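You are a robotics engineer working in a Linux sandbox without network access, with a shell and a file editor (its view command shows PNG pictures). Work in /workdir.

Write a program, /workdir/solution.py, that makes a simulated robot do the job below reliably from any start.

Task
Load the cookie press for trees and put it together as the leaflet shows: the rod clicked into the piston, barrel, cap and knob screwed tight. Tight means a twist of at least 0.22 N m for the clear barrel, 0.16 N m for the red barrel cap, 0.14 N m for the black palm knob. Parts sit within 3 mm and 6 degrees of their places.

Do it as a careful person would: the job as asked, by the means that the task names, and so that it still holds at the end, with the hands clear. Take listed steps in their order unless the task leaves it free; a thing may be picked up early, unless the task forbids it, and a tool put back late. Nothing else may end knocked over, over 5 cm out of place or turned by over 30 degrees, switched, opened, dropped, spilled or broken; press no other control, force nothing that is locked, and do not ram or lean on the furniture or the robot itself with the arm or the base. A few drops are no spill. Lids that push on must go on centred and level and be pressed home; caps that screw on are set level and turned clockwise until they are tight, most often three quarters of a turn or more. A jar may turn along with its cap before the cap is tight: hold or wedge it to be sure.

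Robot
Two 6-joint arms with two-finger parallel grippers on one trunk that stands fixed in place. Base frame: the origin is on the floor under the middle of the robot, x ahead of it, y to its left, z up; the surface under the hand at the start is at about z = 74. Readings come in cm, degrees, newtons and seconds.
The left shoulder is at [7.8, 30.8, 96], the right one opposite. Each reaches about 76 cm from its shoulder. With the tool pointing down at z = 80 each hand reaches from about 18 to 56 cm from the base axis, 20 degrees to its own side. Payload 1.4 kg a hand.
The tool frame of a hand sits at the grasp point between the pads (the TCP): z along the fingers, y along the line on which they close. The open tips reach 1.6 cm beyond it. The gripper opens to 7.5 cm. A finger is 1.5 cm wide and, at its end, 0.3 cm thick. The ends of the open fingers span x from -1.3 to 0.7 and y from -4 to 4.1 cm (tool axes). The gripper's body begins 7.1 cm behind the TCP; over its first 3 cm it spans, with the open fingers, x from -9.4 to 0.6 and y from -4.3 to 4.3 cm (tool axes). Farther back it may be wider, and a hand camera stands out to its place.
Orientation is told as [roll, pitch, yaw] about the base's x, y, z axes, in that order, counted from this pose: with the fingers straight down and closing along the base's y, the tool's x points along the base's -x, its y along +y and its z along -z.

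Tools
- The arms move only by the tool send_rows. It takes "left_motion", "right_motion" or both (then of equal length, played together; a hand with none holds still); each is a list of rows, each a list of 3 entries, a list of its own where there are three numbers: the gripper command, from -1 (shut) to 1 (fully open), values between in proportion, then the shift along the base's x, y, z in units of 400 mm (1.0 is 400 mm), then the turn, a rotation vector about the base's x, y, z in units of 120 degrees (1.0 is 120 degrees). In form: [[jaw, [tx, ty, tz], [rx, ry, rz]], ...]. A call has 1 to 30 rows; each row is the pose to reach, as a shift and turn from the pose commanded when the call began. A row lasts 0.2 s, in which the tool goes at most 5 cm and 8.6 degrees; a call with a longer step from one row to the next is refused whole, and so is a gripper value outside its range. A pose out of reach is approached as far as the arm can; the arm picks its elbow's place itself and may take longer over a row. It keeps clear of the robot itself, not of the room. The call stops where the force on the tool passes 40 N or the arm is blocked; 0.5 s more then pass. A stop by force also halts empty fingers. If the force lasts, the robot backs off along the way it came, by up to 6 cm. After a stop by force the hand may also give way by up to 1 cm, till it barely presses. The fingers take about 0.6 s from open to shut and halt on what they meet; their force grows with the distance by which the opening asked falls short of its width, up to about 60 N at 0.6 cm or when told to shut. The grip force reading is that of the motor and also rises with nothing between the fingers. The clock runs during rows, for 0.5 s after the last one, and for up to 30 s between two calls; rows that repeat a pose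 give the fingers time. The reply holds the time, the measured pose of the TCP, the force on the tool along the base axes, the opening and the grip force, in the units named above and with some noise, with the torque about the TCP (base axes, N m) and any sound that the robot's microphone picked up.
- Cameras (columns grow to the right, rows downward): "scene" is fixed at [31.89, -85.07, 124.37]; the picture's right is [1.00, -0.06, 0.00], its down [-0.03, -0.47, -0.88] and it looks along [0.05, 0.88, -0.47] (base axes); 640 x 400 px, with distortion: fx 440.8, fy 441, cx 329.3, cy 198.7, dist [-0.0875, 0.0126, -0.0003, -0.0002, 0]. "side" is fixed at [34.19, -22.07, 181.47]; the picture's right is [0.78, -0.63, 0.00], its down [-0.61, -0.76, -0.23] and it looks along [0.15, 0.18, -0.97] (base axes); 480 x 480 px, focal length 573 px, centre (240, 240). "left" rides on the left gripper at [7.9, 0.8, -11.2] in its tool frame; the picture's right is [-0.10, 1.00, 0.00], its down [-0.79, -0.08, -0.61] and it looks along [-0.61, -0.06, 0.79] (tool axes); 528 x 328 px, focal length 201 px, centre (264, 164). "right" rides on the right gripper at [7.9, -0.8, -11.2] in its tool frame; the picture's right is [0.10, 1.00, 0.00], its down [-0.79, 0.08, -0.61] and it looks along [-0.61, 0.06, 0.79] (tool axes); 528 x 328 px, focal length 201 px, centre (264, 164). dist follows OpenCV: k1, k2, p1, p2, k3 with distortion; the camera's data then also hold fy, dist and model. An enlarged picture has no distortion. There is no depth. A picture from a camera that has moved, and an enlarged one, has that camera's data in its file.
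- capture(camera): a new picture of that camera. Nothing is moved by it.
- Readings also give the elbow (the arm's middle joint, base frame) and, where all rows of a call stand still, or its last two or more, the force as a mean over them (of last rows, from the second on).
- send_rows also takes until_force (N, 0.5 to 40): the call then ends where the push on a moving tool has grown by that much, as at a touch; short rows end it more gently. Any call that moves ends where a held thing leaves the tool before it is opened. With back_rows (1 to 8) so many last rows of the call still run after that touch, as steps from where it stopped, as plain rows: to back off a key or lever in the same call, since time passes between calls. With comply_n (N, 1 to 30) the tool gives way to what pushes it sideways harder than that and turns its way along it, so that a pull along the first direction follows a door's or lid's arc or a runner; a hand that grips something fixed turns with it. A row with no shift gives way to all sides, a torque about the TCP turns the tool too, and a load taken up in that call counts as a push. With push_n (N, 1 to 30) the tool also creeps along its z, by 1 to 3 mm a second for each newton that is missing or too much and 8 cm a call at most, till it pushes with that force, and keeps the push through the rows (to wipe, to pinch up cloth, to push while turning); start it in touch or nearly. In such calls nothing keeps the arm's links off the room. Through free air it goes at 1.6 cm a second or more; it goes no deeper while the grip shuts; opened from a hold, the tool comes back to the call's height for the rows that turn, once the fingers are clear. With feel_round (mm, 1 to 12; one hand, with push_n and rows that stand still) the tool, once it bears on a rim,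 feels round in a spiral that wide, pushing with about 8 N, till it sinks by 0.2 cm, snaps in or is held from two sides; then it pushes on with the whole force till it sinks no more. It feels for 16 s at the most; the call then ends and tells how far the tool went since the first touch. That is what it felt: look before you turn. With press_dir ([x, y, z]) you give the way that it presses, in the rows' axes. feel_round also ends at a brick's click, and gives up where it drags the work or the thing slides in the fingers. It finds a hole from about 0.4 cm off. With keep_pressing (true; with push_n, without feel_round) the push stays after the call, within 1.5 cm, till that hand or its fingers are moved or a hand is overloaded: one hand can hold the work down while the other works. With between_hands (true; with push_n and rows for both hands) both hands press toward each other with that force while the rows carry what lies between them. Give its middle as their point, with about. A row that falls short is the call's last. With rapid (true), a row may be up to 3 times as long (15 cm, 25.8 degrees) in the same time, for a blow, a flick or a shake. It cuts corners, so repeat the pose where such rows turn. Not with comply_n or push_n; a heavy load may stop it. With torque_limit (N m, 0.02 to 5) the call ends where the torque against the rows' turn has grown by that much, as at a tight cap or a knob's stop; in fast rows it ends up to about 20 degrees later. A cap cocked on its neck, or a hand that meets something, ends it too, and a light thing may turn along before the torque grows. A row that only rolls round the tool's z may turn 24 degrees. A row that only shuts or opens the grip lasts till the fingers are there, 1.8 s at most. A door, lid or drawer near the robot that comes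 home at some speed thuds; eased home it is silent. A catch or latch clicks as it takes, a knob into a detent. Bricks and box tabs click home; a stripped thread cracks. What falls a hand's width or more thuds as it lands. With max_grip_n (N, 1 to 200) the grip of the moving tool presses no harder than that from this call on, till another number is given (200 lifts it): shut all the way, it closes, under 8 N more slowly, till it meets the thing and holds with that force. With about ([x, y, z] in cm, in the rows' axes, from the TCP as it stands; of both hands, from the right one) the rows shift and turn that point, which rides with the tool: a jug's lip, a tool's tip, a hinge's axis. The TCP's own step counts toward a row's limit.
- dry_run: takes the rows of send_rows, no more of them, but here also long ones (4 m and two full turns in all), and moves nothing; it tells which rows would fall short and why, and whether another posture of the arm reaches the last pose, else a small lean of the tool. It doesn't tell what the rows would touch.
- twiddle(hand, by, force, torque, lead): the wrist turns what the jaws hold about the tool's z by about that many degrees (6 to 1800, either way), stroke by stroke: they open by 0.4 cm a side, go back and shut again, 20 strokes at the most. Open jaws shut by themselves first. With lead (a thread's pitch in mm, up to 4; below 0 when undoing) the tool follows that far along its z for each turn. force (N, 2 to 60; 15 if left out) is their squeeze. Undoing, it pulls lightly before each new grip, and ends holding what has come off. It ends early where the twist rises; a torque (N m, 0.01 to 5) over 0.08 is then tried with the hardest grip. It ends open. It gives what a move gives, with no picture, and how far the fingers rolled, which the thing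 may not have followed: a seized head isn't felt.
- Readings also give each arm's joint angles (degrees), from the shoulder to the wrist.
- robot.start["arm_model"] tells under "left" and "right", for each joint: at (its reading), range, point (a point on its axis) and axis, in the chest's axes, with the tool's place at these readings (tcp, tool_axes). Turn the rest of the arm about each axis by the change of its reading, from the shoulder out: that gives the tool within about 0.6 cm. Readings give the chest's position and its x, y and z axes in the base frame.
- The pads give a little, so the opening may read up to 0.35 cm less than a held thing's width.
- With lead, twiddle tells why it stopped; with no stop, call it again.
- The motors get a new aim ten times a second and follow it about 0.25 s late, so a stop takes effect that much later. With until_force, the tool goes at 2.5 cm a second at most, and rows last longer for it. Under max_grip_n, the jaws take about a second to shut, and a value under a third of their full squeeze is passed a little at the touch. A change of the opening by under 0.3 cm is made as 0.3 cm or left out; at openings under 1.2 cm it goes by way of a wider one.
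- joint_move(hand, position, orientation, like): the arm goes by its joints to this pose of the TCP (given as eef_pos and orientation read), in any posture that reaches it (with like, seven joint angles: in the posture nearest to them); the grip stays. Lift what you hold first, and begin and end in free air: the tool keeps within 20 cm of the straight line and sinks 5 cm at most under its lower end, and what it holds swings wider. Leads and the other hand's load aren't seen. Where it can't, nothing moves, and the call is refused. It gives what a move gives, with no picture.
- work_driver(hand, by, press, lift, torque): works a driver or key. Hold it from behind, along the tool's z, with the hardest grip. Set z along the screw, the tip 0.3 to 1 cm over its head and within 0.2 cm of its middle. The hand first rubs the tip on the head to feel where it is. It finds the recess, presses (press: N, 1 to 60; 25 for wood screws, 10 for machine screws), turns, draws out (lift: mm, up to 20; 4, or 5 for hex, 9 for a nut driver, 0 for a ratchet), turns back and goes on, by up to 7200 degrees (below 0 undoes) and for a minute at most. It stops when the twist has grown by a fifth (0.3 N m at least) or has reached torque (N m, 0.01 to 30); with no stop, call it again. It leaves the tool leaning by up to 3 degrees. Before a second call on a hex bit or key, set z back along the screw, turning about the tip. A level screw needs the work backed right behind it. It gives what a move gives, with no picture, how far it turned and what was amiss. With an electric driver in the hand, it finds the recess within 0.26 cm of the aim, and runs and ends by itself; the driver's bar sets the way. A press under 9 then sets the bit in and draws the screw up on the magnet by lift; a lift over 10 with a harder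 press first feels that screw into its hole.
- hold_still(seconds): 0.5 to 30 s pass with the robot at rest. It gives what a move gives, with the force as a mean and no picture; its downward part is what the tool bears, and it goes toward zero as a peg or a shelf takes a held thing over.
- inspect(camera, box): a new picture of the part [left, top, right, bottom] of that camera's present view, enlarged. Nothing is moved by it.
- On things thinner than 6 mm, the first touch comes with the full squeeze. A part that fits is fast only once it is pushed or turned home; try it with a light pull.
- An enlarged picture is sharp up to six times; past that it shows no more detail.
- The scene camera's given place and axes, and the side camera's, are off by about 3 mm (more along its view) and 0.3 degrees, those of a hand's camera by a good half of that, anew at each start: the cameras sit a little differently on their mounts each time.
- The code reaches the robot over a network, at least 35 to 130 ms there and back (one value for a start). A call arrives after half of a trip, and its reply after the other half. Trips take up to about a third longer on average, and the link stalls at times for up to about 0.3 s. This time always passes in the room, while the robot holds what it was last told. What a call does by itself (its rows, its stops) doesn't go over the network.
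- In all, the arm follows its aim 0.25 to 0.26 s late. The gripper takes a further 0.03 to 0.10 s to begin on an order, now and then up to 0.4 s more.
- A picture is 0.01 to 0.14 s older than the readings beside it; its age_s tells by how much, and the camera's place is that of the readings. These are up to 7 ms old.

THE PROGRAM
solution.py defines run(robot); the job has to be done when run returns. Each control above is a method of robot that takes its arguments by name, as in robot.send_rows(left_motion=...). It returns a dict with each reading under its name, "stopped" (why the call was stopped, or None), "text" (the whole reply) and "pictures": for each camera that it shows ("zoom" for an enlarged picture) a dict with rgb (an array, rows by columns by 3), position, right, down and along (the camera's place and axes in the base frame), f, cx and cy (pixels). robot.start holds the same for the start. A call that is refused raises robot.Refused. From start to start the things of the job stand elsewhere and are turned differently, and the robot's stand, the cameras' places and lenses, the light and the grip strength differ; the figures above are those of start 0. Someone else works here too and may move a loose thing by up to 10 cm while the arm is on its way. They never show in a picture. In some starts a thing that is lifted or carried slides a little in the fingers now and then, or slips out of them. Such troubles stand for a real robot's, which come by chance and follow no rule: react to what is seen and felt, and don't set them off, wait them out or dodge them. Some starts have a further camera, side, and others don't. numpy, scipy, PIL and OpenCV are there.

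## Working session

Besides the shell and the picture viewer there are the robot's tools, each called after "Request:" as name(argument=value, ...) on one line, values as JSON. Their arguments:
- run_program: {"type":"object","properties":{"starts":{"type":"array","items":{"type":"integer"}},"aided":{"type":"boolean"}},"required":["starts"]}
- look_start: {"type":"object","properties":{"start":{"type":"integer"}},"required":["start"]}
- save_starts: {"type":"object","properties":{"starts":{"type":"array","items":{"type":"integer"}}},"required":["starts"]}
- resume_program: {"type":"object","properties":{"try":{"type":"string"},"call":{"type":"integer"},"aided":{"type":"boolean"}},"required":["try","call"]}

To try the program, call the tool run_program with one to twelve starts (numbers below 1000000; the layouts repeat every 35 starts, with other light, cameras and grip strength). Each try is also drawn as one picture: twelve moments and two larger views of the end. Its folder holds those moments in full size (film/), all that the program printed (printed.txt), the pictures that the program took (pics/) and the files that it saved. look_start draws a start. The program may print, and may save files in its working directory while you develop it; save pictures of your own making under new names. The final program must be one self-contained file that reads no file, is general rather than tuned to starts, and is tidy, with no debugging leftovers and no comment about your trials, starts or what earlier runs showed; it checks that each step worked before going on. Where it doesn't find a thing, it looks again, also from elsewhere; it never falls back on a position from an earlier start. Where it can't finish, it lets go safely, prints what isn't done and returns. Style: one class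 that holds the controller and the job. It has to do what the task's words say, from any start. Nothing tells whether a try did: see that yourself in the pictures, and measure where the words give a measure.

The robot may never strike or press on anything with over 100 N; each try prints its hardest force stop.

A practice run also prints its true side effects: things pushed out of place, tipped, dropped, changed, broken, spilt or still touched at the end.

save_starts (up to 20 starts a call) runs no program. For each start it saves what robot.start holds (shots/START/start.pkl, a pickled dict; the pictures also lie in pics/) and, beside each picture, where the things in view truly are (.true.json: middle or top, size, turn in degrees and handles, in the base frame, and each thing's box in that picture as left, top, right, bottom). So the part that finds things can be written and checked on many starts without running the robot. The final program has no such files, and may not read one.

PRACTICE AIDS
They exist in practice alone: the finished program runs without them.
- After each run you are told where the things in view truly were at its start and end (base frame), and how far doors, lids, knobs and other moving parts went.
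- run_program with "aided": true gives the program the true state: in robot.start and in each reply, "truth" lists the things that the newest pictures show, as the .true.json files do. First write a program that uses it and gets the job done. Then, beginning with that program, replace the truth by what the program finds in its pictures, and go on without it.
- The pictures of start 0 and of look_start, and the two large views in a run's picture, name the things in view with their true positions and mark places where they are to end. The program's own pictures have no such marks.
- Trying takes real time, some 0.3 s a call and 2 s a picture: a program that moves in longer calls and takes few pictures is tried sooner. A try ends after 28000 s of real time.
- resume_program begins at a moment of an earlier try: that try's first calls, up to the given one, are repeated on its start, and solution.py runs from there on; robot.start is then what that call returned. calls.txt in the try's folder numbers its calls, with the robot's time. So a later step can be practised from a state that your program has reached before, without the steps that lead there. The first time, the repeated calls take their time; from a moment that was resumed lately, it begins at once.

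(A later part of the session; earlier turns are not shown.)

```bash
cd /workdir; ls; wc -l src/*.py press.py dev.py; cat dev.py; cat build.py
```

```text
__pycache__
a1.py
a2.py
b1.py
build.py
c1.py
c2.py
c3.py
cal0.pkl
cal0.py
d1.py
d2.py
dev.py
dev0.py
ev
ex.py
fit0.py
g0.py
k1.py
kin0.py
lg
mont.py
off.py
offcal.pkl
pics
press.py
prof0.py
prof1.py
prof2.py
runs
shots
solution.py
src
start0
sv.py
t1.py
t2.py
t3.py
t4.py
t5.py
t6.py
t7.py
t8.py
v
   351 src/p1_head.py
   274 src/p2_fit.py
   151 src/p3_space.py
   290 src/p4_core.py
    88 src/p5a_route.py
   130 src/p5b_find.py
   201 src/p6_grasp.py
   370 src/p7_job.py
  1855 press.py
   116 dev.py
  3826 total
import os
os.environ.setdefault('OPENBLAS_NUM_THREADS','1')
import pickle,time,sys,traceback
import numpy as np, cv2
cv2.setNumThreads(1)
import press
from press import *
np.set_printoptions(precision=2,suppress=True,linewidth=170)
NAMES={'foot ring':'ring','green tree disc':'disc','dough log':'dough','white piston':'piston','orange stop collar':'collar','clear barrel':'barrel','steel rod':'rod','red barrel cap':'cap','black palm knob':'knob','yellow star disc':'star','pink heart disc':'heart','white coaster':'coaster','leaflet':'leaflet'}
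def truth_pose(t):
    S=SHAPES[NAMES[t['name']]]; c=np.array(t['centre'],float)
    if t['tilt']>45: ax=heading(np.radians(t['yaw']))
    else: ax=UP; c[2]=t['foot_top_z'][0]+S.height/2
    return c-ax*S.height/2,along(ax)
T0=time.time(); LIMIT=[55]
class TimeUp(Exception): pass
class Proxy:
    def __init__(s,robot,n=0):
        s.r=robot; s.start=robot.start; s.Refused=robot.Refused; s.n=n; s.f=open('log.txt','w',buffering=1); s.truth={}; s.t=robot.start.get('time_s',0)
        s.keep(robot.start)
    def keep(s,r):
        for t in r.get('truth') or []: s.truth[NAMES.get(t['name'],t['name'])]=t
    def log(s,*a): print(*a,file=s.f)
    def __getattr__(s,name):
        def call(**kw):
            if time.time()-T0>60*LIMIT[0]: raise TimeUp()
            try: r=getattr(s.r,name)(**kw)
            except s.Refused as e:
                s.log('REFUSED',name,e); raise
            s.n+=1; s.keep(r); s.t=r.get('time_s',s.t)
            if name not in('capture','inspect'):
                h=kw.get('hand') or ('left' if 'left_motion' in kw else 'right')
                m=kw.get(h+'_motion'); o={k:v for k,v in kw.items() if 'motion' not in k}
                extra={k:v for k,v in r.items() if not k.startswith(('left','right','chest')) and k not in('text','pictures','truth','time_s','stopped','stops so far')}
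                if h+'_eef_pos' in r:
                    s.log('#%d t%.0f %s %s'%(s.n,s.t,name[:4],h[0]),('n%d j%.2f d%s'%(len(m),m[-1][0],np.array(m[-1][1])*40) if m else ''),o or '','p',r[h+'_eef_pos'],'F',r[h+'_contact_force'],'T',r[h+'_wrist_torque'],'w',r[h+'_gripper_width'],'g',r[h+'_grasp_force'],r['stopped'] or '',extra or '')
                if os.environ.get('VERB') or s.__dict__.get('verbose'): s.log('    TEXT',[l for l in r['text'].split('\n') if not l.startswith(('left','right','chest','time_s','truth'))])
            return r
        return call
class Dev(press.CookiePress):
    overlays=True
    def __init__(s,robot):
        super().__init__(Proxy(robot)); os.makedirs('ov',exist_ok=True)
    @classmethod
    def resume(cls,robot,path):
        s=cls.__new__(cls); d=pickle.load(open(path,'rb')); n=d.pop('_n'); s.__dict__.update(d); s.robot=Proxy(robot,n); os.makedirs('ov',exist_ok=True)
        for k,f in s.frames.items(): f.shape=f.shape and SHAPES.get(k)
        return s
    def log(s,*a): s.robot.log(*a)
    def checkpoint(s,tag,quiet=False):
        d={k:v for k,v in s.__dict__.items() if k not in('robot','last_fit')}; d['_n']=s.robot.n
        pickle.dump(d,open('ck_%s.pkl'%tag,'wb')); s.log('CHECKPOINT',tag,'call',s.robot.n)
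    def from_truth(s):
        for n,t in s.robot.truth.items():
            if n in SHAPES and n!='leaflet': s.add(n,None,truth_pose(t),[.06,.06,.02,.002,.002,.02])
        if 'rod' in s.frames: s.add('holder',None,(s.pose('rod')[0]-.6*UP,np.eye(3)),[.1,.1,.02,.002,.002,.02])
    def rest(s,name,p,R,doubt): s.add(name,None,(p,R),[doubt,doubt,.03,.004,.004,doubt/5*(abs(R[2,2])<.5)])
    def show(s,name):
        p,R=s.pose(name); t=s.robot.truth.get(name); c=p+R[:,2]*SHAPES[name].height/2
        return '%s c%s tilt %.1f'%(name,c,angle_between(R[:,2],UP)/DEG)+(' true %s tilt %s yaw %s'%(t['centre'],t['tilt'],t['yaw']) if t else '')
    def draw(s,view,names,tag):
        im=view.rgb.copy(); view.pose=s.pose(view.camera)
        for name in names:
            pose=s.pose(name); e=visible_outline(view,SHAPES[name],pose,lambda p:s.hidden(view.pose[0],p,name),260)
            for x,y in np.round(project(view,e.points@pose[1].T+pose[0])).astype(int): im[y:y+1,x:x+1]=(0,255,0) if name!='disc' else (255,0,255)
        cv2.putText(im,tag,(3,im.shape[0]-6),0,.45,(255,255,0),1)
        cv2.imwrite('ov/%03d_%s.png'%(s.robot.n,names[0] if names else 'x'),im[...,::-1])
    def fit(s,view,name):
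        s.last_fit=super().fit(view,name); return s.last_fit
    def measure(s,view,name):
        t=time.process_time(); ok=super().measure(view,name); f=s.last_fit
        if f is None: return ok
        tag='%s %s '%(view.camera[:5],name)+('none' if f is None else 'sup %.2f sur %.0f m%.1f sh%.1f'%(f.support,f.surprise,f.match,f.share))+('' if ok else ' REJECT')
        s.log('  @%d'%s.robot.n,tag,'' if f is None else 'd%s r%s'%(f.motion[:3],f.motion[3:]/DEG),s.show(name),'%.2fs'%(time.process_time()-t))
        if s.overlays:
            old=s.frames[name].pose
            if not ok and f is not None:
                base=s.pose(s.frames[name].parent); s.frames[name].pose=compose(invert(base),nudged(s.pose(name),f.motion))
            s.draw(view,[name],tag); s.frames[name].pose=old
        return ok
def tool(yaw,tilt=0):
    return turn(UP*yaw*DEG)@turn([0,-tilt*DEG,0])@TOOL_DOWN
class Job(Dev):
    """the production job with logs and a checkpoint before each step"""
    def attempt(s,title,step,*a):
        k=s.__dict__.setdefault('k',0); s.checkpoint('%d'%k,quiet=True); s.log('STEP',k,title,'t%.0f wall %.0f'%(s.robot.t,(time.time()-T0)/60)); s.k=k+1
        def logged(*a):
            try: step(*a)
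            except (Trouble,s.robot.Refused) as e:
                s.log('TROUBLE',e,'|',' < '.join('%s:%d'%(f.name,f.lineno) for f in traceback.extract_tb(e.__traceback__)[:0:-1])); raise
        return super().attempt(title,logged,*a)
    def steps(s):
        return super().steps()[s.__dict__.get('k',0):s.__dict__.get('until',99)]
    def take(s,name,plan):
        s.log('TAKE',name,plan.hand,'merit %.1f'%plan.merit,'tool z',(s.pose(name)[1]@plan.grip[1])[:,2]); super().take(name,plan)
    def regrip(s,hand,name,spin):
        s.log('REGRIP',name,hand,'%.0f'%(spin/DEG)); super().regrip(hand,name,spin)
        T=s.robot.truth
        if T: s.log('  YAWS',*['%s y%s z%s xy%s|'%(n,T[n]['yaw'],T[n]['foot_top_z'][0],T[n]['centre'][:2]) for n in (name,THREADS[name].base) if n in T],'est h %.2f'%s.height(name,THREADS[name].base))
    def forget(s,name):
        if sys._getframe(1).f_code.co_name not in('rating','seek'): s.log('FORGET',name,sys._getframe(1).f_code.co_name)
        super().forget(name)
    def set_down(s,hand,goal):
        s.log('SETDOWN',s.arms[hand].held,hand,goal[0],goal[1][:,2]); super().set_down(hand,goal)
    def mind_ends(s):
        s.log('ENDS h %.2f'%s.height('barrel','ring'),s.show('barrel')); super().mind_ends()
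    def wiggle(s,hand,fit,depth):
        s.log('WIGGLE',s.arms[hand].held,'h %.2f'%s.height(s.arms[hand].held,fit.guide)); r=super().wiggle(hand,fit,depth); s.log('WIGGLED',r,'h %.2f'%s.height(s.arms[hand].held,fit.guide)); return r
    def tighten(s,hand,name,arc):
        s.log('TIGHTEN',name); r=super().tighten(hand,name,arc); s.log('TIGHTENED',name,r); return r
    def fetch(s,name,goal):
        s.log('FETCH',name); return super().fetch(name,goal)
    def main(s):
        try: s.work()
        except Exception: s.log('CRASH',traceback.format_exc()); print('CRASH',traceback.format_exc()[-300:])
        s.log('END t%.0f calls %d'%(s.robot.t,s.robot.n))
import glob,sys
open('/workdir/press.py','w').write(''.join(open(f).read() for f in sorted(glob.glob('/workdir/src/p*.py'))))
```

```bash
cd /workdir; cat src/p7_job.py
```

```text
    # ---- fitting parts together

    def on_axis(self, guide, height):
        p, R = self.pose(guide)
        return p + height * R[:, 2]

    def height(self, name, guide):
        """How high a part's foot is along its guide."""
        p, R = self.pose(guide)
        return (self.pose(name)[0] - p) @ R[:, 2]

    def lowest_foot(self, hand, fit):
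        """How low the held part can go before the fingers meet the rim."""
        if fit.rim is None:
            return fit.seat
        p, R = self.frames[self.arms[hand].held].pose
        spheres = hand_spheres(fit.width + 0.8)
        return max(fit.seat, fit.rim + 0.15 - ((spheres[:, :3] - p) @ R[:, 2] - spheres[:, 3]).min())

    def line_up(self, hand, fit):
        """Holds the part just above its entry, in line with its guide."""
        for rise, tolerance in ((0.9, 0.25), (0.5, 0.15), (0.45, 0.08)):
            self.settle(hand, self.holding(hand, self.on_axis(fit.guide, fit.entry + rise)), tolerance)
            if tolerance > 0.1:
                self.check_load(hand)
                self.check(hand, fit.guide)

    def sink(self, hand, fit, depth):
        """Lowers the held part along its guide to this height. False if it catches on the way."""
        arm = self.arms[hand]
        for _ in range(25):
            height = self.height(arm.held, fit.guide)
            if height < depth + (0.25 if arm.force[2] > 4 else 0.12):
                return True
            if arm.force[2] > 4 and not self.wiggle(hand, fit, max(height - 0.35, depth + 0.25)):
                return self.height(arm.held, fit.guide) < depth + 0.4
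            goal = max(depth, self.height(arm.held, fit.guide) - 1.5)
            self.glide(hand, self.holding(hand, self.on_axis(fit.guide, goal)), 0.5)
        return False

    def wiggle(self, hand, fit, depth):
        """Feels round in a spiral under a light push. True if the part has dropped to this height."""
        arm = self.arms[hand]
        self.relax(hand)
        start, share = self.pose(hand), np.linspace(0, 1, 40)
        self.push(hand, 4)
        for inner, outer in ((0, 0.3), (0.3, 0.5), (0.5, 0.7)):
            offsets = np.interp(share, [0, 0.1, 0.9, 1], [0, inner, outer, 0])[:, None] * heading(14 * share)
            path = joint_readings(arm, start[0] + offsets, np.tile(start[1], (len(share), 1, 1)))[0]
            self.follow(hand, pressing(arm, path, -4 * UP), 0.3)
            if self.height(arm.held, fit.guide) < depth:
                break
        dropped = self.height(arm.held, fit.guide) < depth
        self.relax(hand)
        return dropped

    def insert(self, name):
        """Fetches a part and lowers it into its place, or as far as the fingers allow."""
        fit = FITS[name]
        self.scan("scene")
        self.find("ring")
        depth = fit.seat if fit.rim is None else max(fit.seat, fit.rim - SHAPES[name].height + 1)
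        goal = ((self.on_axis(fit.guide, depth), np.eye(3)), fit.entry + 2.5 - depth,
                [part for part in self.stack("ring") if part != "rod"])
        hand = self.fetch(name, goal)
        self.bring(hand, *goal)
        self.check(hand, fit.guide)
        for _ in range(3):
            self.line_up(hand, fit)
            depth = self.lowest_foot(hand, fit)
            if depth > fit.entry:
                self.settle(hand, self.holding(hand, self.on_axis(fit.guide, depth)), 0.075, 0.3)
            if depth > fit.entry or self.sink(hand, fit, depth):
                return hand
            self.glide(hand, self.holding(hand, self.on_axis(fit.guide, fit.entry + 1.5)), 1)
        raise Trouble(f"the {name} does not go in")

    def join(self, name, base, height, play):
        """From now on a part sits on the base, at this height and within so much play."""
        self.add(name, base, (height * UP, np.eye(3)), [play, play, 0.1, play / 6, play / 6, 0])

    def drop_in(self, name, play):
        """Puts in a part that needs no force, and sees that it has come to rest at its seat."""
        fit = FITS[name]
        hand = self.insert(name)
        self.let_go(hand, 0.8)
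        self.join(name, fit.guide, fit.seat, play)
        self.loosen(name, [0, 0, 0.25, 0.04, 0.04, 0])
        self.retreat(hand)
        self.check(hand, fit.guide)
        self.confirm_seat(hand, name, fit.guide, fit.seat)

    def confirm_seat(self, hand, name, base, seat):
        seen = any([self.look(hand, name), self.look("scene", name)])
        lean = angle_between(self.pose(name)[1][:, 2], self.pose(base)[1][:, 2])
        if not seen or abs(self.height(name, base) - seat) > 0.3 or lean > 5 * DEG:
            self.forget(name)
            raise Trouble(f"the {name} does not sit in its place")

    def click_rod(self):
        hand = self.insert("rod")
        for force in (13, 17, 21, 24):
            if not self.push(hand, force) or "snap" in str(self.reading.get("heard")):
                break
        clicked = "snap" in str(self.reading.get("heard"))
        self.relax(hand)
        if not clicked:
            raise Trouble("the rod does not click into the piston")
        self.let_go(hand, 2)
        self.join("rod", "piston", FITS["rod"].seat, 0.02)
        self.loosen("piston", [0.06, 0.06, 0.02, 0.005, 0.005, 0])
        self.retreat(hand)
        self.check(hand, "rod", "barrel")

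    # ---- screwing

    def wind(self, hand, name, angle, push=0, pace=3.0, **options):
        """Turns the hand about a part's axis, pressing down meanwhile. False if it is stopped."""
        arm, centre, start = self.arms[hand], self.pose(name)[0], self.pose(hand)
        p, R = spun((centre, np.eye(3)), shifted(start, -centre),
                    np.linspace(0, angle, 2 + int(abs(angle) / (4 * DEG))))
        path = joint_readings(arm, p, R)[0]
        if push:
            path = pressing(arm, path, -push * UP)
            path = np.vstack([np.linspace(solve_joints(arm, *arm.aim)[0], path[0], 6), path])
        return self.follow(hand, path, pace, **options)

    def facing(self, hand, name):
        """A frame at an upright part's foot, from which the spins of this hand are counted."""
        p = self.pose(name)[0]
        out = p - self.arms[hand].foot
        return p, turn(np.arctan2(out[1], out[0]) * UP)

    def spin(self, hand, name):
        across = self.pose(hand)[1][:, 1] @ self.facing(hand, name)[1]
        return np.arctan2(-across[0], across[1])

    def free_spins(self, hand, name):
        return self.merits(hand, self.facing(hand, name), THREADS[name].grip, FULL_OPENING, 0,
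                           self.stack(name)) > -np.inf

    def regrip(self, hand, name, spin):
        """Takes a part that is being screwed on at this spin, letting go of it first if need be."""
        def at(spins):
            return spun(self.facing(hand, name), THREADS[name].grip, spins)

        def goal(spin):
            return tuple(part[0] for part in at([spin]))

        self.let_go(hand, FITS[name].width + 2 - self.arms[hand].opening)
        now, (p, R) = self.spin(hand, name), self.pose(hand)
        if angle_between(R[:, 2], goal(now)[1][:, 2]) > 10 * DEG or np.linalg.norm(p - goal(now)[0]) > 2:
            self.retreat(hand)
            self.travel(hand, shifted(goal(spin), (self.stack_top() - goal(spin)[0][2] + 3) * UP))
            self.check(hand, name)
            self.glide(hand, shifted(goal(spin), UP))
        else:
            self.loosen(self.root(name), [0.3, 0.3, 0.02, 0, 0, 0])
            self.check(hand, name)
            path = joint_readings(self.arms[hand], *at(np.linspace(now, spin, 40)))[0]
            self.follow(hand, np.vstack([self.arms[hand].angles, path]), 3)
        self.check(hand, name, THREADS[name].base)
        self.settle(hand, goal(spin), 0.15)
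        self.clasp(hand, FITS[name].width, 60)

    def stack_top(self):
        return max(self.on_axis(name, SHAPES[name].height)[2] for name in self.stack("ring"))

    def plan_steadying(self, hand, name):
        """The other hand's grip on a part's base, and the spins that it leaves to this hand."""
        screw, helper, plans = THREADS[name], other_hand(hand), []
        free, opening = self.free_spins(hand, name), FITS[screw.base].width + 3
        p, R = spun(self.facing(hand, name), screw.grip, SPINS)
        turning = arm_spheres(self.arms[hand], joint_readings(self.arms[hand], p, R)[0],
                              hand_spheres(FITS[name].width + 2))
        pose = self.facing(helper, screw.base)
        for hold in screw.steadying:
            merit = np.minimum(*(self.merits(helper, pose, invert(shifted(hold, back * UP)), opening, 0,
                                             self.stack(name)) for back in (0, 5)))
            p, R = spun(pose, invert(hold), SPINS)
            for k in np.flatnonzero(merit > -np.inf):
                angles = joint_readings(self.arms[helper], p[k:k + 1], R[k:k + 1])[0]
                gaps = gaps_to(arm_spheres(self.arms[helper], angles, hand_spheres(opening)), *turning)
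                arc = widest_arc(free & (gaps > 1))
                plans.append(Record(merit=merit[k] + 1.5 * np.ptp(arc), arc=arc, hold=hold,
                                    spin=SPINS[k], opening=opening))
        if not plans:
            raise Trouble(f"the {helper} hand finds no room to hold the {screw.base}")
        return best(plans)

    def steady(self, helper, name, plan):
        """The helping hand comes in from the side and grips the part."""
        def goal(back):
            p, R = self.facing(helper, name)
            return compose((p, R @ turn(plan.spin * UP)), invert(shifted(plan.hold, back * UP)))

        self.set_jaw(helper, plan.opening)
        self.travel(helper, goal(5))
        self.check(helper, *self.stack(name))
        self.glide(helper, goal(2.5))
        self.check(helper, *self.stack(name))
        self.glide(helper, goal(0), 1)
        self.settle(helper, goal(0), 0.1)
        self.clasp(helper, FITS[name].width, 60)

    def bear_down(self, hand, force):
        """Pushes until the arm feels the force, and tells what had to be asked for that."""
        asked = 0.6 * force
        for _ in range(6):
            self.push(hand, asked)
            lack = force - self.arms[hand].force[2]
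            if lack < 2:
                break
            asked += min(0.7 * lack, 7)
        return asked

    def tighten(self, hand, name, arc):
        """Turns a part on in short steps till what is under it slips: the steadied base in the
        other hand's fingers, or the stack on the table under a hard push. True if it is tight."""
        screw, twists = THREADS[name], []
        push = 4 if screw.steadying else self.bear_down(hand, 32)
        while self.spin(hand, name) - arc[0] > 12 * DEG and len(twists) < 8:
            self.wind(hand, name, -12 * DEG, push, 1.0)
            twists.append(self.reading[hand + "_wrist_torque"][2])
            if len(twists) > 2 and np.median(twists[-3:]) > screw.twist:
                return True
        return False

    def mind_ends(self):
        """The barrel's ends look alike, but only the lower one takes the ring's thread."""
        if self.height("barrel", "ring") < THREADS["barrel"].seat + 0.25:
            frame = self.frames["barrel"]
            if frame.parent == "ring":
                self.attach("barrel", None)
            frame.pose = upended(SHAPES["barrel"], frame.pose)
            self.loosen("barrel", [0.05] * 3 + [0] * 3)
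            self.barrel_top = -UP
            raise Trouble("the barrel is the wrong way up")

    def set_on_thread(self, name):
        screw, hand = THREADS[name], self.insert(name)
        self.push(hand, 6)
        if name == "barrel":
            self.mind_ends()
        self.let_go(hand, 2)
        self.join(name, screw.base, screw.seat + screw.pitch * screw.turns, 0.05)
        self.loosen(name, [0, 0, 0.2, 0, 0, 0])
        self.turns_left[name] = screw.turns

    def screw_down(self, hand, name, arc):
        """Turns a part stroke by stroke until it is tight."""
        screw = THREADS[name]
        if np.ptp(arc) < 40 * DEG:
            raise Trouble(f"the {hand} hand has no room to turn the {name}")
        for _ in range(int(self.turns_left[name] * 2 * np.pi / np.ptp(arc)) + 6):
            left = self.turns_left[name] * 2 * np.pi
            stroke = min(np.ptp(arc), left if left > 0.3 else 100 * DEG)
            first = arc.mean() + stroke / 2
            self.regrip(hand, name, first)
            if name == "barrel" and self.turns_left[name] > screw.turns - 0.7:
                self.mind_ends()
            if left > 0.3:
                self.wind(hand, name, -stroke, 4 if screw.steadying else 10)
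            elif self.tighten(hand, name, arc):
                return
            self.turns_left[name] = max(left - first + self.spin(hand, name), 0) / 2 / np.pi
            p, R = self.frames[name].pose
            fall = (left / 2 / np.pi - self.turns_left[name]) * screw.pitch
            self.frames[name].pose = p - fall * UP, R
            self.loosen(name, [0, 0, 0.1, 0, 0, 0])
        raise Trouble(f"the {name} does not get tight")

    def screw_on(self, name):
        """Sets a part on its thread, screws it tight and sees that it has come down to its seat."""
        screw = THREADS[name]
        if self.root(name) != "ring":
            self.set_on_thread(name)
        self.find("ring")
        hand = max(HANDS, key=lambda hand: np.ptp(widest_arc(self.free_spins(hand, name)))
                   + (self.gap_at(self.pose(hand)[0]) < 2))
        helper, arc = other_hand(hand), widest_arc(self.free_spins(hand, name))
        self.retreat(helper)
        self.park(helper)
        if screw.steadying:
            plan = self.plan_steadying(hand, name)
            self.retreat(hand)
            self.park(hand)
            self.steady(helper, screw.base, plan)
            arc = plan.arc
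        self.screw_down(hand, name, arc)
        for side in (hand, helper)[:1 + bool(screw.steadying)]:
            self.let_go(side, 2.5)
            self.retreat(side)
        self.loosen("ring", [0.5, 0.5, 0, 0, 0, 0])
        self.check(hand, *self.stack(name)[::-1])
        self.confirm_seat(hand, name, screw.base, screw.seat)

    # ---- the job

    def survey(self):
        for camera in self.vantages(LOOKOUTS[:2]):
            self.scan(camera)
        self.find("leaflet")

    def place_ring(self):
        """Stands the foot ring where both hands can work on it."""
        self.find("ring")
        spots = self.free_spots("ring", 1)
        if not spots:
            raise Trouble("there is no room to work on the table")
        if self.root("ring") in HANDS or np.linalg.norm(self.pose("ring")[0] - spots[0]) > 1.5:
            site = spots[0], np.eye(3)
            self.set_down(self.fetch("ring", (site, 3, [])), site)

    def recover(self):
        """Gets the hands clear after a step has gone wrong."""
        for hand, arm in self.arms.items():
            self.relax(hand)
        for hand, arm in self.arms.items():
            if not arm.held:
                self.let_go(hand, 2.5)
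                self.retreat(hand)
        for hand, arm in self.arms.items():
            if arm.held:
                self.retreat(hand)

    def attempt(self, title, step, *arguments):
        """Tries a step a few times. True once it has worked."""
        for count in range(6):
            try:
                if count:
                    self.recover()
                step(*arguments)
                return True
            except (Trouble, self.robot.Refused) as trouble:
                print(f"Trouble with '{title}': {trouble}")
        return False

    def steps(self):
        return [("look over the table", self.survey),
                ("stand the foot ring up", self.place_ring),
                ("lay the tree disc into the ring", self.drop_in, "disc", 0.05),
                ("screw the barrel tight", self.screw_on, "barrel"),
                ("load the dough", self.drop_in, "dough", 0.15),
                ("put the piston in", self.drop_in, "piston", 0.07),
                ("click the rod into the piston", self.click_rod),
                ("screw the cap tight", self.screw_on, "cap"),
                ("slide the collar on", self.drop_in, "collar", 0.03),
                ("screw the knob tight", self.screw_on, "knob")]

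    def work(self):
        left = self.steps()
        while left and self.attempt(*left[0]):
            left.pop(0)
        self.attempt("clear the hands", self.stand_back)
        print("Not done: " + "; ".join(step[0] for step in left) if left else "The cookie press is ready.")

    def stand_back(self):
        """Puts down whatever is still held and takes both hands away from the work."""
        self.recover()
        for hand, arm in self.arms.items():
            if arm.held:
                for spot in self.free_spots(arm.held, 1):
                    self.set_down(hand, (spot, np.eye(3)))
            self.park(hand)


def run(robot):
    CookiePress(robot).work()
```

```bash
cd /workdir; cat src/p1_head.py src/p3_space.py
```

```text
"""Loads the cookie press for trees and puts it together as its leaflet shows.

Lengths are in cm and angles in radians unless a name says otherwise. A pose is a pair (p, R).
Every part is a body of revolution, with p in the middle of its foot and R[:, 2] along its axis.
One Kalman filter holds the poses of the parts and the errors of arms and cameras. It is fed by
fitting the parts' outlines to pictures, and all motion is planned in its corrected frame.
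"""
from types import SimpleNamespace as Record

import cv2
import numpy as np
from scipy import ndimage
from scipy.spatial import ConvexHull, cKDTree
from scipy.spatial.transform import Rotation

DEG = np.pi / 180
UP = np.array([0.0, 0.0, 1.0])
TOOL_DOWN = np.diag([-1.0, 1.0, -1.0])
HANDS = ("left", "right")
TABLE_Z = 74.0
FULL_OPENING = 7.5
TIP = 1.6  # how far the fingertips reach beyond the TCP


class Trouble(Exception):
    """A step did not work out."""


# ---------------------------------------------------------------- geometry

def unit(v):
    v = np.asarray(v, float)
    return v / np.maximum(np.linalg.norm(v, axis=-1, keepdims=True), 1e-12)


def dot(a, b):
    return (a * b).sum(-1)


def wrap(angle):
    return (angle + np.pi) % (2 * np.pi) - np.pi


def turn(vector):
    return Rotation.from_rotvec(vector).as_matrix()


def turn_vector(R):
    return Rotation.from_matrix(R).as_rotvec()


def skew(v):
    return np.array([[0, -v[2], v[1]], [v[2], 0, -v[0]], [-v[1], v[0], 0]])


def swing(a, b):
    """The smallest rotation that takes direction a to direction b."""
    axis = np.cross(a, b)
    return turn(unit(axis) * np.arctan2(np.linalg.norm(axis), a @ b))


def angle_between(a, b):
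    return np.arctan2(np.linalg.norm(np.cross(a, b)), a @ b)


def heading(angle):
    return np.stack([np.cos(angle), np.sin(angle), np.zeros_like(angle)], -1)


def along(axis):
    """Some frame whose z lies along the axis."""
    z = unit(axis)
    x = unit(np.cross([0, 1, 0] if abs(z[1]) < 0.9 else [1, 0, 0], z))
    return np.stack([x, np.cross(z, x), z], 1)


def compose(a, b):
    return a[0] + a[1] @ b[0], a[1] @ b[1]


def invert(a):
    return -a[1].T @ a[0], a[1].T


def blend(a, b, share):
    return a[0] + share * (b[0] - a[0]), turn(share * turn_vector(b[1] @ a[1].T)) @ a[1]


def shifted(pose, shift):
    return pose[0] + shift, pose[1]


def turned(pose, centre, R):
    return centre + R @ (pose[0] - centre), R @ pose[1]


def lever(arm):
    """Maps the small motion (shift, turn) of a frame to that of a point at the end of the arm."""
    M = np.eye(6)
    M[:3, 3:] = -skew(arm)
    return M


def both(R):
    return np.kron(np.eye(2), R)


# ---------------------------------------------------------------- the gripper

def slab(*sections):
    """Face planes of the convex block through the sections (z, x from, x to, y from, y to)."""
    corners = [(x, y, z) for z, x0, x1, y0, y1 in sections for x in (x0, x1) for y in (y0, y1)]
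    return np.unique(ConvexHull(corners).equations.round(6), axis=0)


FINGER = slab((1.75, -0.8, 0.9, -0.12, 0.45), (-5, -9.4, 1, -0.12, 2.3), (-7.1, -9.4, 1, -0.12, 2.3))
PALM = slab((-6.8, -9.6, 0.8, -5.5, 5.5), (-10, -9.6, 0.8, -5.5, 5.5))
WRIST = slab((-10, -7.6, -1.2, -3.2, 3.2), (-28, -9, 0, -4.5, 4.5))


def pierced(block, points, eye):
    """Which lines from the points to the eye pass through the convex block."""
    start = points @ block[:, :3].T + block[:, 3]
    slope = (eye @ block[:, :3].T + block[:, 3]) - start
    meet = -start / np.where(abs(slope) < 1e-9, 1e-9, slope)
    enter = np.where(slope < 0, meet, 0).max(1)
    leave = np.where(slope >= 0, meet, 1).min(1)
    return np.maximum(enter, 0) < np.minimum(leave, 1)


# ---------------------------------------------------------------- the things on the table

def solid(profile, rims, sides, tint):
    """A body of revolution. The profile lists (radius, height) round its cross section; rims
    are the corners that show as circles, sides the segments that show as outlines."""
    profile = np.array(profile, float)
    radius, height = profile.max(0)
    cells = np.zeros((int(height / 0.02) + 3, int(radius / 0.02) + 3), np.uint8)
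    cv2.fillPoly(cells, [np.round(profile / 0.02 + [0, 1]).astype(np.int32)], 1)
    if tint == "clear":
        cells[55:-55] = 0  # only the threads at its ends hide what is behind them
    return Record(flat=False, profile=profile, rims=rims, sides=sides, tint=tint, radius=radius,
                  height=height, half=np.array([radius, height / 2]),
                  girth=2 * np.pi * profile[rims, 0].sum() + 2 * height,
                  cells=cv2.erode(cells, np.ones((5, 5), np.uint8)) > 0)


def board(length, width, height, tint):
    x, y = length / 2, width / 2
    return Record(flat=True, tint=tint, height=height, half=np.array([x, y, height / 2]),
                  girth=2 * (length + width), block=slab((0, -x, x, -y, y), (height, -x, x, -y, y)),
                  corners=np.array([(x, y, height), (-x, y, height), (-x, -y, height), (x, -y, height)]))


DISC = [(0, 0), (2.45, 0), (2.535, 0.11), (2.53, 0.3), (0, 0.3)]
SHAPES = {
    "leaflet": board(42.1, 30.25, 0.3, "white"),
    "coaster": solid([(0, 0), (4.1, 0), (4.183, 0.2), (4.2, 0.52), (4.1, 0.7), (0, 0.7)],
                     [2, 3], [], "white"),
    "cap": solid([(2.6, 0), (2.97, 0), (3, 1.2), (2.9, 1.6), (0.646, 2.1), (0.646, 1.3),
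                  (2.6, 1.3)], [1, 2, 3, 4], [1], "red"),
    "disc": solid(DISC, [2, 3], [], "green"),
    "star": solid(DISC, [2, 3], [], "yellow"),
    "heart": solid(DISC, [2, 3], [], "pink"),
    "rack": board(25, 6, 0.6, "wood"),
    "dough": solid([(0, 0), (1.85, 0), (2.1, 0.25), (2.1, 7.35), (1.85, 7.6), (0, 7.6)],
                   [1, 2, 3, 4], [2], "tan"),
    "holder": solid([(0, 0), (2.4, 0), (2.4, 3), (0.7, 3), (0.7, 0.6), (0, 0.6)],
                    [1, 2], [1], "wood"),
    "piston": solid([(0, 0), (2.15, 0), (2.23, 0.14), (2.23, 0.74), (2.15, 0.8), (1, 0.8),
                     (1, 2.2), (0.75, 2.2), (0.622, 2.08), (0.622, 0.8), (0, 0.8)],
                    [2, 3, 6, 8], [2, 5], "white"),
    "collar": solid([(0.635, 0), (1.105, 0), (1.105, 2.4), (0.75, 2.4), (0.635, 2.3)],
                    [1, 2, 4], [1], "orange"),
    "knob": solid([(0, 0), (1.174, 0), (1.993, 1.32), (2.062, 1.98), (1.797, 2.617), (0, 2.9)],
                  [1, 2, 4], [1, 2, 3], "black"),
    "ring": solid([(2.126, 0), (2.9, 0), (2.9, 1.2), (2.97, 1.2), (2.97, 2.6), (2.7, 2.6),
                   (2.6, 2.45), (2.6, 1.2), (2.126, 1.2)], [4, 5, 8], [], "steel"),
    "barrel": solid([(2.35, 0), (2.57, 0), (2.57, 10), (2.35, 10)], [1, 2], [1], "clear"),
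    "rod": solid([(0, 0), (0.6, 0), (0.6, 9.85), (0.395, 9.85), (0.395, 10.9), (0.3, 11), (0, 11)],
                 [1, 2, 4], [1, 3], "steel"),
}


def middle(shape, pose):
    return pose[0] + pose[1][:, 2] * shape.height / 2


def upended(shape, pose):
    """The same body in the same place, with its foot and its top changed over."""
    return pose[0] + pose[1][:, 2] * shape.height, pose[1] * [1, -1, -1]


def within(shape, points):
    """Which points, given in the frame of a body of revolution, lie inside it."""
    row = np.clip((points[..., 2] / 0.02 + 1.5).astype(int), 0, shape.cells.shape[0] - 1)
    column = (np.hypot(points[..., 0], points[..., 1]) / 0.02 + 0.5).astype(int)
    return shape.cells[row, np.minimum(column, shape.cells.shape[1] - 1)]


def blocked(shape, points, eye):
    """Which points the thing hides from the eye, all in the thing's frame."""
    if shape.flat:
        return pierced(shape.block, points + 0.3 * unit(eye - points), eye)
    rays, reach = unit(eye - points), np.linalg.norm(shape.half)
    centre = shape.height / 2 * UP - points
    nearest = dot(centre, rays)
    near = np.flatnonzero((dot(centre, centre) - nearest ** 2 < reach ** 2) & (nearest > -reach))
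    depth = nearest[near, None] + np.arange(-reach, reach, 0.1)
    inside = within(shape, points[near, None] + depth[..., None] * rays[near, None])
    hidden = np.zeros(len(points), bool)
    hidden[near] = (inside & (depth > 0.1)).any(1)
    return hidden


def stretch(start, end, step):
    """Points along a straight edge and their tangents."""
    count = max(1, int(np.linalg.norm(end - start) / step))
    shares = (np.arange(count)[:, None] + 0.5) / count
    return start + shares * (end - start), np.tile(unit(end - start), (count, 1))


def outline(shape, eye, step):
    """Points on the edges that the thing shows to the eye and their tangents, in its frame."""
    if shape.flat:
        edges = [stretch(a, b, step) for a, b in zip(shape.corners, np.roll(shape.corners, 1, 0))]
        return [np.vstack(part) for part in zip(*edges)]
    edges = []
    for radius, height in shape.profile[shape.rims]:
        a = np.linspace(0, 2 * np.pi, max(12, int(2 * np.pi * radius / step)), endpoint=False)
        edges.append((radius * heading(a) + height * UP, heading(a + np.pi / 2)))
    for k in shape.sides:
        (r0, z0), (r1, z1) = shape.profile[k:k + 2]
        cosine = (r0 + (r1 - r0) * (eye[2] - z0) / (z1 - z0)) / max(np.hypot(*eye[:2]), 1e-6)
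        for sign in (1, -1) if abs(cosine) < 1 else ():
            out = heading(np.arctan2(eye[1], eye[0]) + sign * np.arccos(cosine))
            edges.append(stretch(r0 * out + z0 * UP, r1 * out + z1 * UP, step))
    points, tangents = (np.vstack(part) for part in zip(*edges))
    seen = ~blocked(shape, points, eye) | (shape.tint == "clear")
    return points[seen], tangents[seen]


# ---------------------------------------------------------------- the arms' kinematics

def arm_geometry(model, chest):
    """Link lengths and joint limits, for joint angles as solve_joints counts them."""
    used = [0, 1, 3, 4, 5, 6]
    point, axis = np.array(model["point"])[used] + chest, np.array(model["axis"])[used]
    tcp, axes = np.array(model["tcp"]) + chest, turn(turn_vector(np.array(model["tool_axes"]).T))
    wrist = point[5] + axis[5] * ((point[4] - point[5]) @ axis[5])
    arm = Record(foot=np.r_[point[0, :2], point[1, 2]], tcp=axes.T @ (tcp - wrist),
                 shoulder=np.linalg.norm((point[1] - point[0])[:2]),
                 upper=np.linalg.norm(point[2] - point[1]),
                 fore=np.linalg.norm(point[3] - point[2]),
                 drop=np.linalg.norm(wrist - point[3]))
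    angles = solve_joints(arm, tcp, axes)[0]
    sign = np.sign(dot(linkage(arm, angles).axes, axis))
    ends = (np.array(model["range"])[used] - np.array(model["at"])[used, None]) * DEG
    arm.limits = np.sort(angles[:, None] + sign[:, None] * ends, axis=1)
    return arm


def solve_joints(arm, p, R):
    """Joint angles for one or many tool poses, and the reach that is left over."""
    z = R[..., 2]
    wrist = p - R @ arm.tcp - arm.foot
    azimuth = np.arctan2(wrist[..., 1], wrist[..., 0])
    out, hinge = heading(azimuth), heading(azimuth + np.pi / 2)
    side_axis = unit(np.cross(z, hinge))
    drop = np.cross(hinge, side_axis)
    span = wrist - arm.drop * drop - arm.shoulder * out
    length = np.linalg.norm(span, axis=-1)
    cosine = (length ** 2 - arm.upper ** 2 - arm.fore ** 2) / (2 * arm.upper * arm.fore)
    elbow = np.arccos(np.clip(cosine, -1, 1))
    shoulder = (np.arctan2(dot(span, out), span[..., 2])
                - np.arctan2(arm.fore * np.sin(elbow), arm.upper + arm.fore * np.cos(elbow)))
    pitch = wrap(np.arctan2(dot(drop, out), drop[..., 2]) - shoulder - elbow)
    side = np.arctan2(dot(z, np.cross(side_axis, drop)), dot(z, drop))
    roll = np.arctan2(dot(R[..., 1], side_axis), dot(R[..., 1], np.cross(side_axis, z)))
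    return np.stack([azimuth, shoulder, elbow, pitch, side, roll], -1), arm.upper + arm.fore - length


def linkage(arm, angles):
    """The tool pose, and each joint's axis and a point on it, for one or many sets of angles."""
    a = [angles[..., k, None] for k in range(6)]
    out, hinge = heading(angles[..., 0]), heading(angles[..., 0] + np.pi / 2)

    def link(angle):
        return np.sin(angle) * out + np.cos(angle) * UP

    foot = arm.foot + 0 * out
    shoulder = foot + arm.shoulder * out
    elbow = shoulder + arm.upper * link(a[1])
    knuckle = elbow + arm.fore * link(a[1] + a[2])
    drop = link(a[1] + a[2] + a[3])
    wrist = knuckle + arm.drop * drop
    side_axis = np.cross(drop, hinge)
    z = np.cos(a[4]) * drop + np.sin(a[4]) * np.cross(side_axis, drop)
    y = np.cos(a[5]) * np.cross(side_axis, z) + np.sin(a[5]) * side_axis
    R = np.stack([np.cross(y, z), y, z], -1)
    return Record(p=wrist + R @ arm.tcp, R=R,
                  axes=np.stack([UP + 0 * out, hinge, hinge, hinge, side_axis, z], -2),
                  points=np.stack([foot, shoulder, elbow, knuckle, wrist, wrist], -2))


def weight_torques(chain):
    """Roughly what the arm's own weight puts on each joint, in N m."""
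    _, shoulder, elbow, knuckle, wrist, _ = np.moveaxis(chain.points, -2, 0)
    loads = [(1, 12, (shoulder + elbow) / 2), (2, 10, (elbow + knuckle) / 2),
             (3, 5, wrist), (5, 8, wrist + 4.6 * chain.R[..., 2])]
    return sum(dot(np.cross(at[..., None, :] - chain.points, -UP), chain.axes)
               * (np.arange(6) <= last) * newtons / 100 for last, newtons, at in loads)


# An arm's errors: offset, sag per N m and play of each joint, then shift and turn of its foot.
PLAY = np.array([0.1, 0.1, 0.15, 0.25, 0.25, 0.3]) * DEG
ARM_SPREAD = np.r_[np.array([0.8, 0.8, 0.8, 3, 3, 3]) * DEG,
                   np.array([0, 0.05, 0.08, 0.4, 0.6, 0.1]) * DEG,
                   PLAY, [0.5] * 3, [0.25 * DEG] * 3]
ARM_TYPICAL = np.r_[np.zeros(6), np.array([0, 0.07, 0.1, 0.8, 1.3, 0]) * DEG, np.zeros(12)]


def joint_errors(arm, angles):
    torques = weight_torques(linkage(arm, angles))
    return arm.error[:6] + arm.error[6:12] * torques + arm.error[12:18], torques


def true_tool(arm, angles):
    """Where the tool truly is at these joint readings, and how the arm's errors move it."""
    errors, torques = joint_errors(arm, angles)
    chain = linkage(arm, angles + errors)
    pose = shifted(turned((chain.p, chain.R), arm.foot, turn(arm.error[21:])), arm.error[18:21])
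    joints = np.vstack([np.cross(chain.axes, chain.p - chain.points).T, chain.axes.T])
    return pose, np.hstack([joints, joints * torques, joints, lever(chain.p - arm.foot)])


def joint_readings(arm, p, R):
    """What the joints read when the tool truly is at one or many poses, and the spare reach."""
    back = turn(-arm.error[21:])
    true, spare = solve_joints(arm, (p - arm.error[18:21] - arm.foot) @ back.T + arm.foot, back @ R)
    return true - joint_errors(arm, true - joint_errors(arm, true)[0])[0], spare


GIVE = np.array([0.72, 0.79, 0.82, 6.5, 7, 5.7]) * DEG  # how far each joint yields per N m


def pressing(arm, angles, force):
    """The joint readings to ask for so that the tool, held up at these, pushes with a pure force."""
    chain = linkage(arm, angles)
    return angles + GIVE * (np.cross(chain.axes, chain.p[..., None, :] - chain.points) @ force) / 100


# ---------------------------------------------------------------- room to move

def hand_spheres(opening):
    """Spheres (x, y, z, radius) that fill the gripper, in the tool's frame."""
    spheres = [(x, y, -8.3, 1.3) for x in (-8.2, -5.6, -3.2, -0.6) for y in (-4, -2, 0, 2, 4)]
    spheres += [(x, y, -6.3, 0.9) for x in (-8.5, -0.2) for y in (-2.4, -1.2, 0, 1.2, 2.4)]
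    spheres += [(-4.4, 0, z, 3.3) for z in (-11.5, -14, -16.6, -19)]
    spheres += [(x, 0, -12, 1) for x in (0, 2, 4, 6)] + [(8.9, y, -12.3, 1.8) for y in (-0.8, 0.8)]
    for z in (1.45, 0.8, 0, -1, -2, -3, -4, -5, -6.5):
        back = np.interp(z, [-5, -4, -2, 0, TIP], [-9.5, -6.8, -3.8, -2, -0.5])
        r = np.interp(z, [-5, TIP], [1.1, 0.15])
        for x in np.linspace(back + r, 0.7 - r, int(2 - back / 1.4)):
            spheres += [(x, side * (opening / 2 + r), z, r) for side in (1, -1)]
    return np.array(spheres)


def body_spheres(shape, pose):
    """Small spheres all round a body."""
    rim = (shape.radius - 0.3) * heading(np.arange(10) * np.pi / 5)
    heights = np.linspace(0.15, shape.height - 0.15, int(2 + shape.height / 2))
    points = (rim + heights[:, None, None] * UP).reshape(-1, 3)
    return np.c_[points @ pose[1].T + pose[0], np.full(len(points), 0.3)]


def arm_spheres(arm, angles, carried):
    """Centres and radii of the spheres on the tool and along the links, for many joint readings."""
    chain = linkage(arm, angles + joint_errors(arm, angles)[0])
    _, shoulder, elbow, knuckle, wrist, _ = np.moveaxis(chain.points, -2, 0)
    links = [a + share * (b - a) for a, b, count in ((elbow, knuckle, 6), (elbow, shoulder, 2))
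             for share in np.linspace(0.4 if count == 2 else 0, 0.6 if count == 2 else 1, count)]
    links += [wrist + 6.5 * chain.axes[:, 4]]
    centres = np.concatenate([chain.p[:, None] + carried[:, :3] @ chain.R.transpose(0, 2, 1),
                              np.stack(links, 1)], 1)
    centres = (centres - arm.foot) @ turn(arm.error[21:]).T + arm.foot + arm.error[18:21]
    return centres, np.r_[carried[:, 3], [4.3] * len(links)]


def gaps_to(spheres, centres, radii):
    """The least gap between the spheres of an arm that stands and each of many sets of spheres."""
    apart, nearest = cKDTree(spheres[0][0]).query(centres, distance_upper_bound=14)
    return (apart - np.r_[spheres[1], 0][nearest] - radii).min(1)


def box(centre, axes, half):
    return Record(centre=np.array(centre, float), axes=axes, half=np.array(half, float))


def bulk(shape, pose):
    return box(middle(shape, pose), pose[1], shape.half)


def distance(solid, points):
    """Signed distance from a box, or from a cylinder if it has only two half sizes."""
    local = abs((points - solid.centre) @ solid.axes)
    if len(solid.half) == 2:
        local = np.stack([np.hypot(local[..., 0], local[..., 1]), local[..., 2]], -1)
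    over = local - solid.half
    return np.sqrt((np.maximum(over, 0) ** 2).sum(-1)) + np.minimum(over.max(-1), 0)


TORSO = box([0, 0, 45], np.eye(3), [13.5, 40, 47.5])
TORSO_BLOCK = slab((0, -13.5, 13.5, -40, 40), (92.5, -13.5, 13.5, -40, 40))


def other_hand(hand):
    return HANDS[1 - HANDS.index(hand)]


def station(hand, x, y, z, yaw, tilt):
    """A tool pose, given for the left hand with its angles in degrees, and mirrored for the right."""
    side = 1 if hand == "left" else -1
    return np.array([x, side * y, z], float), turn(side * yaw * DEG * UP) @ turn([0, -tilt * DEG, 0]) @ TOOL_DOWN


HOME = (26, 38, 106, 10, 20)
LOOKOUTS = [(27, 26, 100, -10, 0), (36, 24, 106, -15, 30), (36, 10, 104, -20, 16), (42, 36, 100, 10, 12)]


def gripped(height, depth, tilt):
    """A part's pose in the tool's frame. Its axis at this height lies so deep beyond the TCP, and
    the tool leans from straight down that axis by the tilt, in degrees, camera side down."""
    R = TOOL_DOWN @ turn([0, tilt * DEG, 0])
    return depth * UP - height * R[:, 2], R


def holds(height, depth, *tilts):
    return [gripped(height, depth, tilt) for tilt in tilts]


def spun(pose, grip, angles):
    """Tool poses for a grip, given in a part's frame, turned by these angles about its axis."""
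    spins = pose[1] @ turn(np.outer(angles, UP))
    return pose[0] + spins @ grip[0], spins @ grip[1]


SPINS = np.arange(-180, 180, 7.5) * DEG


def best(plans):
    return max((plan for plan in plans if plan.merit > -np.inf), key=lambda plan: plan.merit, default=None)


def widest_arc(free):
    """The first and the last spin of the longest unbroken run of free ones."""
    labels, count = ndimage.label(free)
    return SPINS[labels == np.bincount(labels)[1:].argmax() + 1][[0, -1]] if count else np.zeros(2)


# ---------------------------------------------------------------- what goes where

def fitting(guide, entry, seat, width, squeeze, good, spare=(), rim=None, two_way=False):
    """A part goes in along the axis of its guide, meets it with its foot at the entry height and
    comes to rest at the seat. It is so wide where it is held. With the good holds it can be
    fitted, with the spare ones only moved; the fingers have to stay above the rim."""
    return Record(guide=guide, entry=entry, seat=seat, width=width, squeeze=squeeze, good=good,
                  spare=good + list(spare), rim=rim, two_way=two_way)


FITS = {
    "ring": fitting(None, 0, 0, 5.9, 30, holds(1.8, 0.6, 0, 15, 30, -15), holds(2.2, 0.6, 42)),
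    "disc": fitting("ring", 2.6, 1.2, 5.0, 20, holds(0.15, 1.4, 0) + holds(0.15, 1.1, 15, 30),
                    holds(0.15, 1.0, 42), rim=2.6, two_way=True),
    "barrel": fitting("ring", 2.6, 2.1, 5.05, 35, holds(9, 0, 0) + holds(7.5, 0.3, 30, -45, -60, 60),
                      holds(5, 0.3, 45, 75, 90, -75, -90), two_way=True),
    "dough": fitting("barrel", 10, 0, 4.1, 3, holds(6.2, 1.6, 0, 15) + holds(6.6, 1, 30, 45, -45),
                     holds(3.8, 0.5, 60, 90, -60, -90), rim=10, two_way=True),
    "piston": fitting("barrel", 10, 7.6, 1.9, 25, holds(1, 1.6, 0) + holds(1.3, 1.3, 15, 30),
                      holds(1.6, 1.1, 42), rim=9.4),
    "rod": fitting("piston", 2.2, 0.8, 1.1, 60, holds(8, 0.5, 0, 15, 30, -20),
                   holds(8, 0.5, 45, 60, -45)),
    "cap": fitting("rod", 11, 1.0, 5.9, 40, holds(0.55, 1.5, -13), holds(0.9, 1.1, 0, 15, 30, 42)),
    "collar": fitting("rod", 11, 2.5, 2.1, 20, holds(1.2, 1.4, 0, -15) + holds(1.4, 1.2, 15, 30),
                      holds(1.5, 1, 42), rim=5.4, two_way=True),
    "knob": fitting("rod", 11, 10.5, 4.05, 40, holds(1.9, 0.8, 15, 0, 30), holds(1.9, 0.7, 42)),
}


def thread(base, seat, pitch, turns, hold, twist, steadying=()):
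    """A part screws down to the seat on its base, and is tight when the wrist feels this twist,
    in N m. The other hand steadies the base with one of the holds given; without any, a hard push
    keeps the stack from turning on the table."""
    return Record(base=base, seat=seat, pitch=pitch, turns=turns, grip=invert(hold), twist=twist,
                  steadying=steadying)


THREADS = {
    "barrel": thread("ring", 1.5, 0.2, 3, gripped(9, 0, 0), 0.24),
    "cap": thread("barrel", 8.8, 0.2, 3, gripped(0.55, 1.5, -13), 0.22),
    "knob": thread("rod", 9.82, 0.13, 5.8, gripped(1.9, 0.8, 15), 0.19, holds(7, 0.9, -72, -65, -80)),
}
```

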